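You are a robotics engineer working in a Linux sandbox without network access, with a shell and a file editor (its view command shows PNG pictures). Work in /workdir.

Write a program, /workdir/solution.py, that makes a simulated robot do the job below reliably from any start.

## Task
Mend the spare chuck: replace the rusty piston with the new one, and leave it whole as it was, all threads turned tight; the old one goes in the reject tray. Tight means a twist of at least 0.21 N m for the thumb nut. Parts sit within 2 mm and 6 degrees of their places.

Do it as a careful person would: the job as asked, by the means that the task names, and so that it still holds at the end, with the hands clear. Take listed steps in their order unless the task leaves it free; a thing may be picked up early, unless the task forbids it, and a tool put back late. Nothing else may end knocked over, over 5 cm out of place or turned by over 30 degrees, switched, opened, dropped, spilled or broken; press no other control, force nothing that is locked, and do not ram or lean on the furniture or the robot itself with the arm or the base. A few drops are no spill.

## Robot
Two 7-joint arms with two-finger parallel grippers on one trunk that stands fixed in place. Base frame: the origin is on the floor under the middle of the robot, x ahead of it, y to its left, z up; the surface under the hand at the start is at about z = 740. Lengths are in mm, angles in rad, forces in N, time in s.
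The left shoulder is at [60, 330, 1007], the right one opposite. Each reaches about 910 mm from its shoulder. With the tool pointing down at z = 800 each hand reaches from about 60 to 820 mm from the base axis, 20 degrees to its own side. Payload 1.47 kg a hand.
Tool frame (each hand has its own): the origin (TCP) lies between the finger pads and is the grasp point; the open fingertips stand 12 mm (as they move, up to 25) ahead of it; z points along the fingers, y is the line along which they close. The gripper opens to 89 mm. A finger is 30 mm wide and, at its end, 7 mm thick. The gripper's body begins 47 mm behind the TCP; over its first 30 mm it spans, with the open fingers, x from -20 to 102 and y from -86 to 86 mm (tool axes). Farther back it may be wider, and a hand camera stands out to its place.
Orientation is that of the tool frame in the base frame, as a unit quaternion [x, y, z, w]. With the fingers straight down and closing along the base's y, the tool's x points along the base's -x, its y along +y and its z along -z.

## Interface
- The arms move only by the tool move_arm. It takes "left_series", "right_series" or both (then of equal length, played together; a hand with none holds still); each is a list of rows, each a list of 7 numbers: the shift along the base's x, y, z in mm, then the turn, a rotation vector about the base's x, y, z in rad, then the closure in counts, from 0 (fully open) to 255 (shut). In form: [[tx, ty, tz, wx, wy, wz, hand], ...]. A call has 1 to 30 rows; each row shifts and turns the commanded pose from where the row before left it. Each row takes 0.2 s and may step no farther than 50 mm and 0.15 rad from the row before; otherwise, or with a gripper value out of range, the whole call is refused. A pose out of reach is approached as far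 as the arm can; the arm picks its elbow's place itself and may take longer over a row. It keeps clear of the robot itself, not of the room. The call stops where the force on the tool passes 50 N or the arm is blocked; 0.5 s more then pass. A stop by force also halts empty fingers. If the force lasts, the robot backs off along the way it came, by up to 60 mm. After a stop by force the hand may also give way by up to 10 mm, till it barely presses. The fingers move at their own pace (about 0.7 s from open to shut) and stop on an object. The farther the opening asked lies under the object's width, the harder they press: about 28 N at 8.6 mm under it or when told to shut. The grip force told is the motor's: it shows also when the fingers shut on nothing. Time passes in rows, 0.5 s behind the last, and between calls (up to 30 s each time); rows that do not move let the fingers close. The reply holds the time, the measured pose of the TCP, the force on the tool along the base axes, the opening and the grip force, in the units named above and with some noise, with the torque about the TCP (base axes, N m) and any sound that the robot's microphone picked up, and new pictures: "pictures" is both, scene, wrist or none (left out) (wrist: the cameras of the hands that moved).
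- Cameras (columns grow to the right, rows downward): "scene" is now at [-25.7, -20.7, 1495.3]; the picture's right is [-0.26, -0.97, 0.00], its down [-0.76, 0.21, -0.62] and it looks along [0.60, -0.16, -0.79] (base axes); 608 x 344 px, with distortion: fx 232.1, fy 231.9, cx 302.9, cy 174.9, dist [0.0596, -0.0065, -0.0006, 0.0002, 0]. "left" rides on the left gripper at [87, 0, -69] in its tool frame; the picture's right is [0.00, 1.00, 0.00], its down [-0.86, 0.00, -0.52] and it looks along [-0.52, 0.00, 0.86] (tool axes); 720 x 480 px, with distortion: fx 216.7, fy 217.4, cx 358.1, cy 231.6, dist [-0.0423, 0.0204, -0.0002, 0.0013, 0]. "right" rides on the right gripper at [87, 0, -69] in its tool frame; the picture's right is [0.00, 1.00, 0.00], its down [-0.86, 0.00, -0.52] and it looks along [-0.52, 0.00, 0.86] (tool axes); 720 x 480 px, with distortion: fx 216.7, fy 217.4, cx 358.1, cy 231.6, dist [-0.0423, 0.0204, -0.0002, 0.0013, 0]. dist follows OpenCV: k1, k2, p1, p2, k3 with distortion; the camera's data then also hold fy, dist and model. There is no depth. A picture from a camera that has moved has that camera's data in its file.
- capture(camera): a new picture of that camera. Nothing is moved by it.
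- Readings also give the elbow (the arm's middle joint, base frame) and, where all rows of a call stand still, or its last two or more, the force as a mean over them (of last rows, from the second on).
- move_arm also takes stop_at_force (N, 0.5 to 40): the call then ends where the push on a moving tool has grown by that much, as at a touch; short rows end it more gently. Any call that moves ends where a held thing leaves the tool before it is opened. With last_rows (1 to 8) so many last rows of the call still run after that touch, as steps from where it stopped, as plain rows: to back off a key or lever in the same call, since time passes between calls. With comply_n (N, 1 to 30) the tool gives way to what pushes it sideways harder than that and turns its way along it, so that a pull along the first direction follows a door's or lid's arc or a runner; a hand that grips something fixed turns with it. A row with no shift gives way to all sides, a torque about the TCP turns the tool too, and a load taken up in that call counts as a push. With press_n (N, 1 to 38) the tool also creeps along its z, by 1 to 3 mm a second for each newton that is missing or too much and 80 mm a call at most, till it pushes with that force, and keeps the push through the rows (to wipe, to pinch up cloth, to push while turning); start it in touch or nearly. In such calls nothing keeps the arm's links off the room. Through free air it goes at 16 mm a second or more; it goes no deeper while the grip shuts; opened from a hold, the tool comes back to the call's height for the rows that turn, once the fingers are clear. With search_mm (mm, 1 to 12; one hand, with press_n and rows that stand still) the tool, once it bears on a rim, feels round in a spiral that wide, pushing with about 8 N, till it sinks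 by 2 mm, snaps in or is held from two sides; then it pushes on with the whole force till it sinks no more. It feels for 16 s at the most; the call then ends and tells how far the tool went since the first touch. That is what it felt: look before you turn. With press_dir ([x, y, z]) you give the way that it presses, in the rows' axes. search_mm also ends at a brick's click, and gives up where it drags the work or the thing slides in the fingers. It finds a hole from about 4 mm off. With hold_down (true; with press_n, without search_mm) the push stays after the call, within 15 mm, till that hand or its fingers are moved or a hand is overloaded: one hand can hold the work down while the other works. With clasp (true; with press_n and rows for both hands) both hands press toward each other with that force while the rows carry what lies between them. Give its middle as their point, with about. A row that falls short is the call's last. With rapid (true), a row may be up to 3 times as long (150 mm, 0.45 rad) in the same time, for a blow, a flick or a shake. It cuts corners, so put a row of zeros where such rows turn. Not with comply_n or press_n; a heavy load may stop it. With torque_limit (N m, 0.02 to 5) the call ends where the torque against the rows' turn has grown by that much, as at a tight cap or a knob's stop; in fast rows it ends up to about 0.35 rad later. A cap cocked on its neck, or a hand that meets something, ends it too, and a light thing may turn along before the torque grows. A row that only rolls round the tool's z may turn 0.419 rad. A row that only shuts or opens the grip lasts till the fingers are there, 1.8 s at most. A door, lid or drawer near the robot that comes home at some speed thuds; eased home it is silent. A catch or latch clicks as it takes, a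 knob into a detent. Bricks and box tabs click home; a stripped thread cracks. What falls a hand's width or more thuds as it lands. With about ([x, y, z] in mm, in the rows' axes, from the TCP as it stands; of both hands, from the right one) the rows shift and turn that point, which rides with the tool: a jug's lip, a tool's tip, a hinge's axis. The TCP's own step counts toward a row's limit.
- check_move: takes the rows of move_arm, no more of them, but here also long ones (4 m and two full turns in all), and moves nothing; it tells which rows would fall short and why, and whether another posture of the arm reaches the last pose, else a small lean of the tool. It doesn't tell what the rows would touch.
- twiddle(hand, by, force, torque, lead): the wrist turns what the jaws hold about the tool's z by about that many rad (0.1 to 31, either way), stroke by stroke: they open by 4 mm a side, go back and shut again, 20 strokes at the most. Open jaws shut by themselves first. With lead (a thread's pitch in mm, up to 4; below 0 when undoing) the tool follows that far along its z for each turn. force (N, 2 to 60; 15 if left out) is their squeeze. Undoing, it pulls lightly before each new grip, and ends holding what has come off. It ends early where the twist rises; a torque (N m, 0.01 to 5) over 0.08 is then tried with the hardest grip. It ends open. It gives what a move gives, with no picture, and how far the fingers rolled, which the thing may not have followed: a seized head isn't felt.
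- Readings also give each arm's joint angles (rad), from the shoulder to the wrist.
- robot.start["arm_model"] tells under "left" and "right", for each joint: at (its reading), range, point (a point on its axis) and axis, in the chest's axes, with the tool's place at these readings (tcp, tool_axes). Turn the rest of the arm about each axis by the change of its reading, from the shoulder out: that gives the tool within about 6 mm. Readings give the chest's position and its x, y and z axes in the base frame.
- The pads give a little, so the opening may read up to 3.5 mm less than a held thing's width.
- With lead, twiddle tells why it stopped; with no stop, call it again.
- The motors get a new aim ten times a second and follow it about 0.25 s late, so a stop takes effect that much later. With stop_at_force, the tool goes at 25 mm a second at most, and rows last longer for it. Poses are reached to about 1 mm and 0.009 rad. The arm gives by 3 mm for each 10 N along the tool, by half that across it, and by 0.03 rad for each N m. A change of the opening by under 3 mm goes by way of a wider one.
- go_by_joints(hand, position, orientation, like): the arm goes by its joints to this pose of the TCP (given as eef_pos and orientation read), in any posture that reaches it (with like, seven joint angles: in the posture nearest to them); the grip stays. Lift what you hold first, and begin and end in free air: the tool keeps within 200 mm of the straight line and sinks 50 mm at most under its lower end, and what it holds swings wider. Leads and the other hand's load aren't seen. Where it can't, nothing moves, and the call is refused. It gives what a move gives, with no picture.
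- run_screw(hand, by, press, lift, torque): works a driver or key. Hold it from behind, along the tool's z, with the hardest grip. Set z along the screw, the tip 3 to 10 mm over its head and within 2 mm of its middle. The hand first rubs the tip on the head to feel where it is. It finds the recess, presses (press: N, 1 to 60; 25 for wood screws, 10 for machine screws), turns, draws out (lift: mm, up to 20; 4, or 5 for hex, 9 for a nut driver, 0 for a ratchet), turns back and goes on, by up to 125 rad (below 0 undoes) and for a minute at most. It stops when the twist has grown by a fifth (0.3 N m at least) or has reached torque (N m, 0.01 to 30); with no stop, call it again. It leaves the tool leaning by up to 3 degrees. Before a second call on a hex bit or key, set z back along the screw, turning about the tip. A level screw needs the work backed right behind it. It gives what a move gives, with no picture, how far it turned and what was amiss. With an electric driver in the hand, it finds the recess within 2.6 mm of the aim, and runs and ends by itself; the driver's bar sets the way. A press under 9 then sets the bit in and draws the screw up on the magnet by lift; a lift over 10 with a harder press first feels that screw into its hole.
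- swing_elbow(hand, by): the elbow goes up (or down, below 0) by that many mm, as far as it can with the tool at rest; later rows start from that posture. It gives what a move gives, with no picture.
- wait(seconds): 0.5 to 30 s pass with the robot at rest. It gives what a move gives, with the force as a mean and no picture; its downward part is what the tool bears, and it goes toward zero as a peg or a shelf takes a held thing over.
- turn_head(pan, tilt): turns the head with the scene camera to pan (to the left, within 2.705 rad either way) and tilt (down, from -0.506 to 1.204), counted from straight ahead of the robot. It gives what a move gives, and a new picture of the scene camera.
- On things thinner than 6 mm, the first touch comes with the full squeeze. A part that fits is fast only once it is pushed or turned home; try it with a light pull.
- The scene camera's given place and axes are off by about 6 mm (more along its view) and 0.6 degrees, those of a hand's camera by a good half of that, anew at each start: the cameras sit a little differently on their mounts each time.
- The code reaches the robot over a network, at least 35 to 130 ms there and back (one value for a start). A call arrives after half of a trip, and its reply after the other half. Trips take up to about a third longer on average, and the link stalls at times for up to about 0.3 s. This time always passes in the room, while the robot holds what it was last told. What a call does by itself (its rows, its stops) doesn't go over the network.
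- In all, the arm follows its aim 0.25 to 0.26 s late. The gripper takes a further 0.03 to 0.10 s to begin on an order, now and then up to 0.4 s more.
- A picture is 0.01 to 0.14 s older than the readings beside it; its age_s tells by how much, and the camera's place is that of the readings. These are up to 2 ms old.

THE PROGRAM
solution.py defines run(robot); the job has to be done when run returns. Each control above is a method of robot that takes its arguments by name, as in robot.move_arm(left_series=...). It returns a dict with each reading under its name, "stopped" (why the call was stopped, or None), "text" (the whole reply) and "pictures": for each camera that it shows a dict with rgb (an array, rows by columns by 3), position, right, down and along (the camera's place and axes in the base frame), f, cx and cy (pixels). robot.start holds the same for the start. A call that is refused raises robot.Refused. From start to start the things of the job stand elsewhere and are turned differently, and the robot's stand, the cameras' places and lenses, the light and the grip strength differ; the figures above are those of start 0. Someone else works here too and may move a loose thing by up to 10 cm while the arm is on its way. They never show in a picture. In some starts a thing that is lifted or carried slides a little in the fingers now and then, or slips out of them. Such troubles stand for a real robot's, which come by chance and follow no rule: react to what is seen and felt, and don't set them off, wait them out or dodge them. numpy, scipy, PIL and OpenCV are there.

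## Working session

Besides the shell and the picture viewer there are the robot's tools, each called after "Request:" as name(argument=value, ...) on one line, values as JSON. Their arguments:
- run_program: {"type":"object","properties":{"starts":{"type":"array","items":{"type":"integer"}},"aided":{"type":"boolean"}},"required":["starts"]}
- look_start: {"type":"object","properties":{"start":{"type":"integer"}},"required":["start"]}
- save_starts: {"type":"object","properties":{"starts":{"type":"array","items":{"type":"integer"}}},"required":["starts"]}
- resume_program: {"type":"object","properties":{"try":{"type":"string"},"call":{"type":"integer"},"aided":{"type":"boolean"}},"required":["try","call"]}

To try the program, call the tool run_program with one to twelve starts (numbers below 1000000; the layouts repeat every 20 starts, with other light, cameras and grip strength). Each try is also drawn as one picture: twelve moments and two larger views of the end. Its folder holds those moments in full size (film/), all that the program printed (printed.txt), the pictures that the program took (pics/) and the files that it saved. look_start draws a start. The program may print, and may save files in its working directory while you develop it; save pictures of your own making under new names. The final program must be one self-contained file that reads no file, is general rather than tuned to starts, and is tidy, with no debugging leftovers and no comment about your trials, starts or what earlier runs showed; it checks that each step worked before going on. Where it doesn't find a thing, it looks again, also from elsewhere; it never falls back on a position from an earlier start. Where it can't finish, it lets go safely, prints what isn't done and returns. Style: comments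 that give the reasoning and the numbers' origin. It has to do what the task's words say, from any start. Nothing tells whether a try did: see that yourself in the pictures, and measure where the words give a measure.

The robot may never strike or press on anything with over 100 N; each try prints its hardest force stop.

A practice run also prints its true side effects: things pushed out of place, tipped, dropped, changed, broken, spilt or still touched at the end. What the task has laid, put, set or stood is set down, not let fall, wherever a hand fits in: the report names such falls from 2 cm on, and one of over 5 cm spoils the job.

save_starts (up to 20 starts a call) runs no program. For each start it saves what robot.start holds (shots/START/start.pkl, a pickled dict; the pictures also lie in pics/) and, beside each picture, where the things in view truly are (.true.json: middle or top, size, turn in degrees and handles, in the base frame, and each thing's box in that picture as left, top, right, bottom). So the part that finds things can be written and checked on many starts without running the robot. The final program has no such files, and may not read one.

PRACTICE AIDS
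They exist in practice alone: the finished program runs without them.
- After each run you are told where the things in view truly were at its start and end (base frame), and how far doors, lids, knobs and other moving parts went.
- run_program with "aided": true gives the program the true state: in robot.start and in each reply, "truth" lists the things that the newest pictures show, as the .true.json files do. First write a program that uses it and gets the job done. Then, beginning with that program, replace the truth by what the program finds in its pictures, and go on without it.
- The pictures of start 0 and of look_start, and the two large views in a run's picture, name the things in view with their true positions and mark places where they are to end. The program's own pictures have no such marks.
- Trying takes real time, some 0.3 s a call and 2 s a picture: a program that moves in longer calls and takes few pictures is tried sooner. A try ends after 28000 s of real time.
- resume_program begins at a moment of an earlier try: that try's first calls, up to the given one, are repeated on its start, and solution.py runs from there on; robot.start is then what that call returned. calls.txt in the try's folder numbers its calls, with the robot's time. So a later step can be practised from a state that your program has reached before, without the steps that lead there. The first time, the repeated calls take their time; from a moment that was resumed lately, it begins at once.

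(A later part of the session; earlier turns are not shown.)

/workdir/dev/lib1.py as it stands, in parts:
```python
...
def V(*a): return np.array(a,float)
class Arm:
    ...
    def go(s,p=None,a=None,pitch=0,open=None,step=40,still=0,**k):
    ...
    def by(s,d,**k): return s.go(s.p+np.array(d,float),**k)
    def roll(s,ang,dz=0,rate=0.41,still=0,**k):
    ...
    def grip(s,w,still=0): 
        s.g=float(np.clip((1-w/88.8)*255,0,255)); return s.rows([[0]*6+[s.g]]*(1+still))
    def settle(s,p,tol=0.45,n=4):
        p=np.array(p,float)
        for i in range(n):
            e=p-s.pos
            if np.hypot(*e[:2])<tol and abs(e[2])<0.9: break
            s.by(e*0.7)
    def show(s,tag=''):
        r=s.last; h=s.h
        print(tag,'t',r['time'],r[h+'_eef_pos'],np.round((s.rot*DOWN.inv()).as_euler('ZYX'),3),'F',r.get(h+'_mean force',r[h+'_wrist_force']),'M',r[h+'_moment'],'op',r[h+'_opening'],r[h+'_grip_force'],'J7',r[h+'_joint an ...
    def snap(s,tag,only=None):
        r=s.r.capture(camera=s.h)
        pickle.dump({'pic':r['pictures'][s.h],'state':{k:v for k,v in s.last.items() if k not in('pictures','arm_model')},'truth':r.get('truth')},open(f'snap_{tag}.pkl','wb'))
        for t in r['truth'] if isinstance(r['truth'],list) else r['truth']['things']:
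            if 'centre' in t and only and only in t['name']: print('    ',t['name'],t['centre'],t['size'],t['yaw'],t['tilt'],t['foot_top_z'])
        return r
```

Request:
resume_program(try="007_start0", call=229, aided=true)

```text
start 0: the program ran to its end; ended at 522 s after 129 calls; force stops 0; side effects: pc nut1 is still touched; picture: runs/008_start0/film.png
truly, at the start (base frame, mm): new piston middle [527.0, -99.0, 764.0], turned -76.0 degrees; chuck cover middle [610.0, 0.0, 791.0], turned -90.0 degrees; thumb nut middle [610.0, 60.0, 799.0], turned -90.0 degrees; thumb nut middle [610.0, -60.0, 799.0], turned -90.0 degrees; rusty piston middle [610.0, 0.0, 784.0], turned -90.0 degrees; reject tray top [585.0, -250.0, 744.0], turned -90.0 degrees; reject tray middle [585.0, -250.0, 752.0], turned -90.0 degrees; leaflet middle [834.0, 51.0, 873.0], turned -77.0 degrees
truly, at the end (base frame, mm): new piston middle [610.0, 0.0, 784.0], turned -76.0 degrees; chuck cover middle [610.0, -1.0, 791.0], turned -90.0 degrees; thumb nut middle [610.0, 60.0, 799.0], turned 86.0 degrees; thumb nut middle [471.0, 0.0, 749.0], turned 145.0 degrees; rusty piston middle [586.0, -250.0, 767.0], turned -90.0 degrees; reject tray top [585.0, -250.0, 744.0], turned -90.0 degrees; leaflet middle [834.0, 51.0, 873.0], turned -77.0 degrees; reject tray middle [585.0, -250.0, 752.0], turned -90.0 degrees
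1, -0.04, 0.12] op 29.6 21.3 J7 2.196 
[-0.01, -0.02]
   t t 465.2 [609.9, 59.7, 816.9] [-1.018  0.005  0.004] F [-2.5, 1.9, 1.3] M [-0.05, 0.07, 0.03] op 29.1 21.2 J7 2.161 
[0.03, -0.02]
   t t 468.4 [609.9, 59.5, 816.9] [-1.056 -0.003  0.006] F [0.4, -0.8, -0.4] M [0.02, -0.01, 0.05] op 29.1 16.1 J7 2.121 
[0.04, 0.05]
     thumb nut [610.0, 60.0, 799.0] [30.0, 30.0, 19.0] 102.0 0 [790.0, 809.0]
     thumb nut [471.0, 0.0, 749.0] [30.0, 30.0, 19.0] 145.0 0 [740.0, 759.0]
tl 0.2 -0.021 t 476.0 [609.9, 59.5, 816.9] [-1.084 -0.005  0.003] F [-0.2, 0.4, 0.3] M [-0.01, 0.01, -0.1] op 29.3 28.1 J7 2.082 stopped in row 3 (left hand): the torque grew by the amount asked; the
[-0.1, -0.04]
     thumb nut [610.0, 60.0, 799.0] [30.0, 30.0, 19.0] 101.0 0 [790.0, 809.0]
     thumb nut [471.0, 0.0, 749.0] [30.0, 30.0, 19.0] 145.0 0 [740.0, 759.0]
tl 0.3 -0.091 t 483.4 [609.8, 59.6, 817.0] [-1.175 -0.006  0.002] F [-0.6, 0.6, 0.6] M [0.04, -0.22, 0.03] op 28.9 28.0 J7 2.0 stopped in row 6 (left hand): the torque grew by the amount asked; the
[-0.06, -0.11]
     thumb nut [610.0, 60.0, 799.0] [30.0, 30.0, 19.0] 97.0 0 [790.0, 809.0]
     thumb nut [471.0, 0.0, 749.0] [30.0, 30.0, 19.0] 145.0 0 [740.0, 759.0]
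tl 0.4 -0.085 t 490.2 [609.7, 59.9, 817.0] [-1.26  -0.006  0.002] F [1.8, -0.5, 0.5] M [-0.12, -0.01, -0.08] op 28.8 28.0 J7 1.92 stopped in row 6 (left hand): the torque grew by the amount asked; the
[0.04, 0.05]
     thumb nut [610.0, 60.0, 799.0] [30.0, 30.0, 19.0] 94.0 0 [790.0, 809.0]
     thumb nut [471.0, 0.0, 749.0] [30.0, 30.0, 19.0] 145.0 0 [740.0, 759.0]
tl 0.5 -0.400 t 501.0 [610.0, 59.3, 817.1] [-1.644 -0.006  0.   ] F [-0.7, 0.6, 1.2] M [0.0, 0.05, 0.24] op 29.6 28.0 J7 1.569 
[0.09, 0.04]
     thumb nut [610.0, 60.0, 799.0] [30.0, 30.0, 19.0] 88.0 0 [790.0, 809.0]
     thumb nut [471.0, 0.0, 749.0] [30.0, 30.0, 19.0] 145.0 0 [740.0, 759.0]
tl 0.7 -0.400 t 511.3 [609.9, 59.7, 816.9] [-2.043e+00 -3.000e-03  1.000e-03] F [-0.5, -0.2, -0.9] M [0.04, 0.04, 0.33] op 29.4 27.3 J7 1.206 
[0.09, 0.21]
     thumb nut [610.0, 60.0, 799.0] [30.0, 30.0, 19.0] 87.0 0 [790.0, 809.0]
     thumb nut [471.0, 0.0, 749.0] [30.0, 30.0, 19.0] 145.0 0 [740.0, 759.0]
tl 1.0 -0.400 t 520.1 [610.1, 60.1, 817.1] [-2.441e+00 -3.000e-03  1.000e-03] F [0.3, -0.7, -0.5] M [-0.03, -0.01, 0.36] op 29.0 28.9 J7 0.836 
[0.19, -0.02]
     thumb nut [610.0, 60.0, 799.0] [30.0, 30.0, 19.0] 86.0 0 [790.0, 809.0]
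     thumb nut [471.0, 0.0, 749.0] [30.0, 30.0, 19.0] 145.0 0 [740.0, 759.0]
```

```bash
cd /workdir; D=$(ls -d runs/008*); grep -v 471.0 $D/printed.txt | head -40 | cut -c1-200
```

```text
[0.05, 0.0, -0.01, -0.03]
grip t 351.8 [610.3, 59.9, 824.6] [-0.582  0.     0.   ] F [0.56, -0.29, -0.07] M [0.0, 0.03, 0.01] op 29.5 9.1 J7 2.566 
turned t 355.4 [610.2, 59.8, 823.4] [-0.206 -0.002  0.   ] F [0.4, -0.4, 0.1] M [-0.01, 0.0, 0.02] op 29.5 9.7 J7 -2.854 
     thumb nut [610.0, 60.0, 806.0] [30.0, 30.0, 19.0] 134.0 0 [796.0, 815.0]
grip t 361.0 [609.9, 60.1, 824.0] [-0.584 -0.001  0.002] F [0.51, 0.57, -0.05] M [0.01, -0.02, -0.02] op 29.2 6.8 J7 2.564 
turned t 364.6 [609.9, 59.7, 822.5] [-0.206 -0.002  0.   ] F [2.0, 0.8, 1.4] M [-0.01, 0.0, 0.01] op 29.2 6.8 J7 -2.852 
     thumb nut [610.0, 60.0, 805.0] [30.0, 30.0, 19.0] 155.0 0 [795.0, 814.0]
grip t 370.4 [610.1, 59.7, 822.5] [-0.582  0.005  0.003] F [0.51, 1.12, -0.05] M [0.05, 0.02, 0.0] op 29.7 9.2 J7 2.569 
turned t 373.9 [610.9, 59.7, 821.0] [-0.206  0.001  0.006] F [1.8, 1.8, 0.1] M [0.02, -0.09, 0.03] op 28.7 7.5 J7 -2.864 
     thumb nut [610.0, 60.0, 803.0] [30.0, 30.0, 19.0] -176.0 0 [794.0, 813.0]
grip t 379.6 [610.3, 59.7, 821.1] [-0.587 -0.001  0.002] F [0.16, -0.05, 0.2] M [0.0, 0.0, 0.02] op 29.7 9.8 J7 2.559 
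turned t 383.1 [609.3, 60.0, 819.6] [-0.208  0.006  0.001] F [-1.1, 1.8, 0.0] M [0.17, 0.01, 0.0] op 28.8 8.9 J7 -2.862 
     thumb nut [610.0, 60.0, 802.0] [30.0, 30.0, 19.0] -148.0 0 [793.0, 812.0]
grip t 388.8 [609.9, 59.8, 819.4] [-0.587  0.001  0.002] F [0.95, -0.02, -0.25] M [0.03, 0.0, 0.0] op 29.5 8.3 J7 2.557 
turned t 392.4 [608.5, 60.3, 817.8] [-0.208  0.006  0.001] F [-2.2, 1.7, 0.2] M [-0.03, 0.03, 0.02] op 29.1 6.4 J7 -2.855 
     thumb nut [610.0, 60.0, 801.0] [30.0, 30.0, 19.0] -118.0 0 [792.0, 811.0]
grip t 398.0 [610.5, 59.6, 817.3] [-0.582 -0.001  0.002] F [0.37, 0.52, -0.03] M [0.05, -0.06, -0.02] op 29.4 9.9 J7 2.56 
turned t 404.7 [610.3, 59.7, 816.6] [-0.208  0.002 -0.   ] F [2.5, 2.2, -0.8] M [-0.02, -0.05, 0.06] op 29.4 9.4 J7 -2.864 
     thumb nut [610.0, 60.0, 800.0] [30.0, 30.0, 19.0] -94.0 0 [791.0, 810.0]
grip t 410.3 [610.1, 60.0, 817.7] [-0.582 -0.001  0.004] F [0.33, 0.85, 0.13] M [0.05, -0.02, 0.0] op 29.8 9.2 J7 2.557 
turned t 414.4 [609.5, 60.0, 817.0] [ 2.52e+00 -1.00e-03  4.00e-03] F [0.3, 0.0, 0.0] M [0.03, -0.05, -0.06] op 29.1 8.4 J7 -0.38 stopped in row 17 (left hand): the torque grew by the amount asked; th
     thumb nut [610.0, 60.0, 799.0] [30.0, 30.0, 19.0] 104.0 0 [790.0, 809.0]
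stopped in row 17 (left hand): the torque grew by the amount asked; the commanded pose is now the measured one
[-0.04, -0.02, 0.0, -0.02]
[0.02, -0.03, 0.03, 0.01]
grip t 427.3 [609.2, 60.1, 817.1] [-0.576 -0.003  0.003] F [-0.54, -0.55, 0.33] M [-0.02, 0.01, 0.0] op 29.3 5.2 J7 2.564 
   t t 428.3 [609.0, 60.2, 817.1] [-0.618 -0.003  0.003] F [0.3, 0.1, -0.6] M [-0.03, 0.02, 0.1] op 29.3 5.6 J7 2.524 
[0.06, 0.07]
   t t 431.4 [609.0, 60.2, 817.1] [-0.654 -0.004  0.006] F [0.4, 2.5, 0.3] M [0.04, -0.02, 0.08] op 29.4 6.2 J7 2.492 
[0.07, 0.08]
   t t 434.5 [609.4, 60.0, 817.0] [-0.694 -0.001  0.004] F [0.8, 1.1, 0.0] M [0.0, 0.04, 0.09] op 29.4 6.5 J7 2.456 
[0.1, 0.03]
   t t 437.7 [609.0, 60.4, 817.0] [-0.738 -0.001  0.003] F [-2.2, 0.9, -0.7] M [0.01, -0.02, 0.06] op 29.4 7.4 J7 2.414 
[0.04, 0.07]
     thumb nut [610.0, 60.0, 799.0] [30.0, 30.0, 19.0] 103.0 0 [790.0, 809.0]
grip t 442.5 [609.1, 60.4, 817.1] [-0.738 -0.001  0.003] F [-0.12, 0.03, 0.02] M [0.0, 0.01, -0.04] op 29.4 11.1 J7 2.414 
   t t 444.0 [609.5, 60.1, 817.0] [-0.773  0.001  0.002] F [-3.6, 2.1, 0.9] M [0.0, -0.02, 0.09] op 29.4 13.5 J7 2.384 
[0.07, 0.09]
   t t 447.1 [609.6, 59.9, 817.1] [-0.816 -0.002  0.001] F [0.7, 0.0, 0.8] M [0.01, 0.0, 0.17] op 30.1 12.9 J7 2.34 
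[0.08, 0.09]
```

```bash
cd /workdir; cat dev/lib1.py > solution.py; cat >> solution.py <<'E'
def tr(r,name):
    T=r['truth'] if isinstance(r['truth'],list) else r['truth']['things']
    c=[t for t in T if t['name']==name and 'centre' in t]
    return c[0] if c else None
def run(robot):
    L=Arm(robot,'left'); R=Arm(robot,'right')
    c=V(*tr(robot.start,'chuck cover')['centre'][:2]); p=V(*tr(robot.start,'new piston')['centre'][:2])
    R.go([300,-480,1000]); L.go([300,480,1000])
    r=robot.turn_head(pan=0.1,tilt=0.9); pickle.dump({'pic':r['pictures']['scene'],'truth':r['truth']},open('snap_scene.pkl','wb'))
    L.go([*(c-[60,0]),980]); L.snap('over','new')
    for i,(a,z) in enumerate([(0,860),(1.57,860),(3.14,860),(4.71,860),(5.7,900)]):
        L.go([*c,z]); 
        if a!=L.yaw: L.roll(a-L.yaw)
        L.snap(f'cal{i}')
    L.roll(-L.yaw)
    for k in range(2):
        for j in range(3):
            L.go([*p,850],open=88); L.go([*p,815]); t=tr(L.snap(f'pv{k}{j}','new'),'new piston')
            if t is None or t['tilt']>10: return
            q=V(*t['centre'][:2]); d=np.linalg.norm(q-p); p=q
            if d<3: break
            L.by([0,0,35])
        L.go([*p,815],open=34); L.go([*p,788]); L.settle([*p,788]); L.grip(0); L.show('new')
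        L.by([0,0,75]); L.show('up'); L.snap(f'h{k}0','new')
        L.go([*c,863]); L.show('over'); L.snap(f'h{k}1','new')
        p=c+[-150,60+40*k]
        L.go([*p,863]); L.go([*p,800]); L.show('back'); L.snap(f'h{k}2','new')
        L.by([0,0,-16],step=1.5,stop_at_force=3); L.show('down'); L.grip(34); L.by([0,0,60])
    L.snap('end','new')
E
```

```text
(no output)
```

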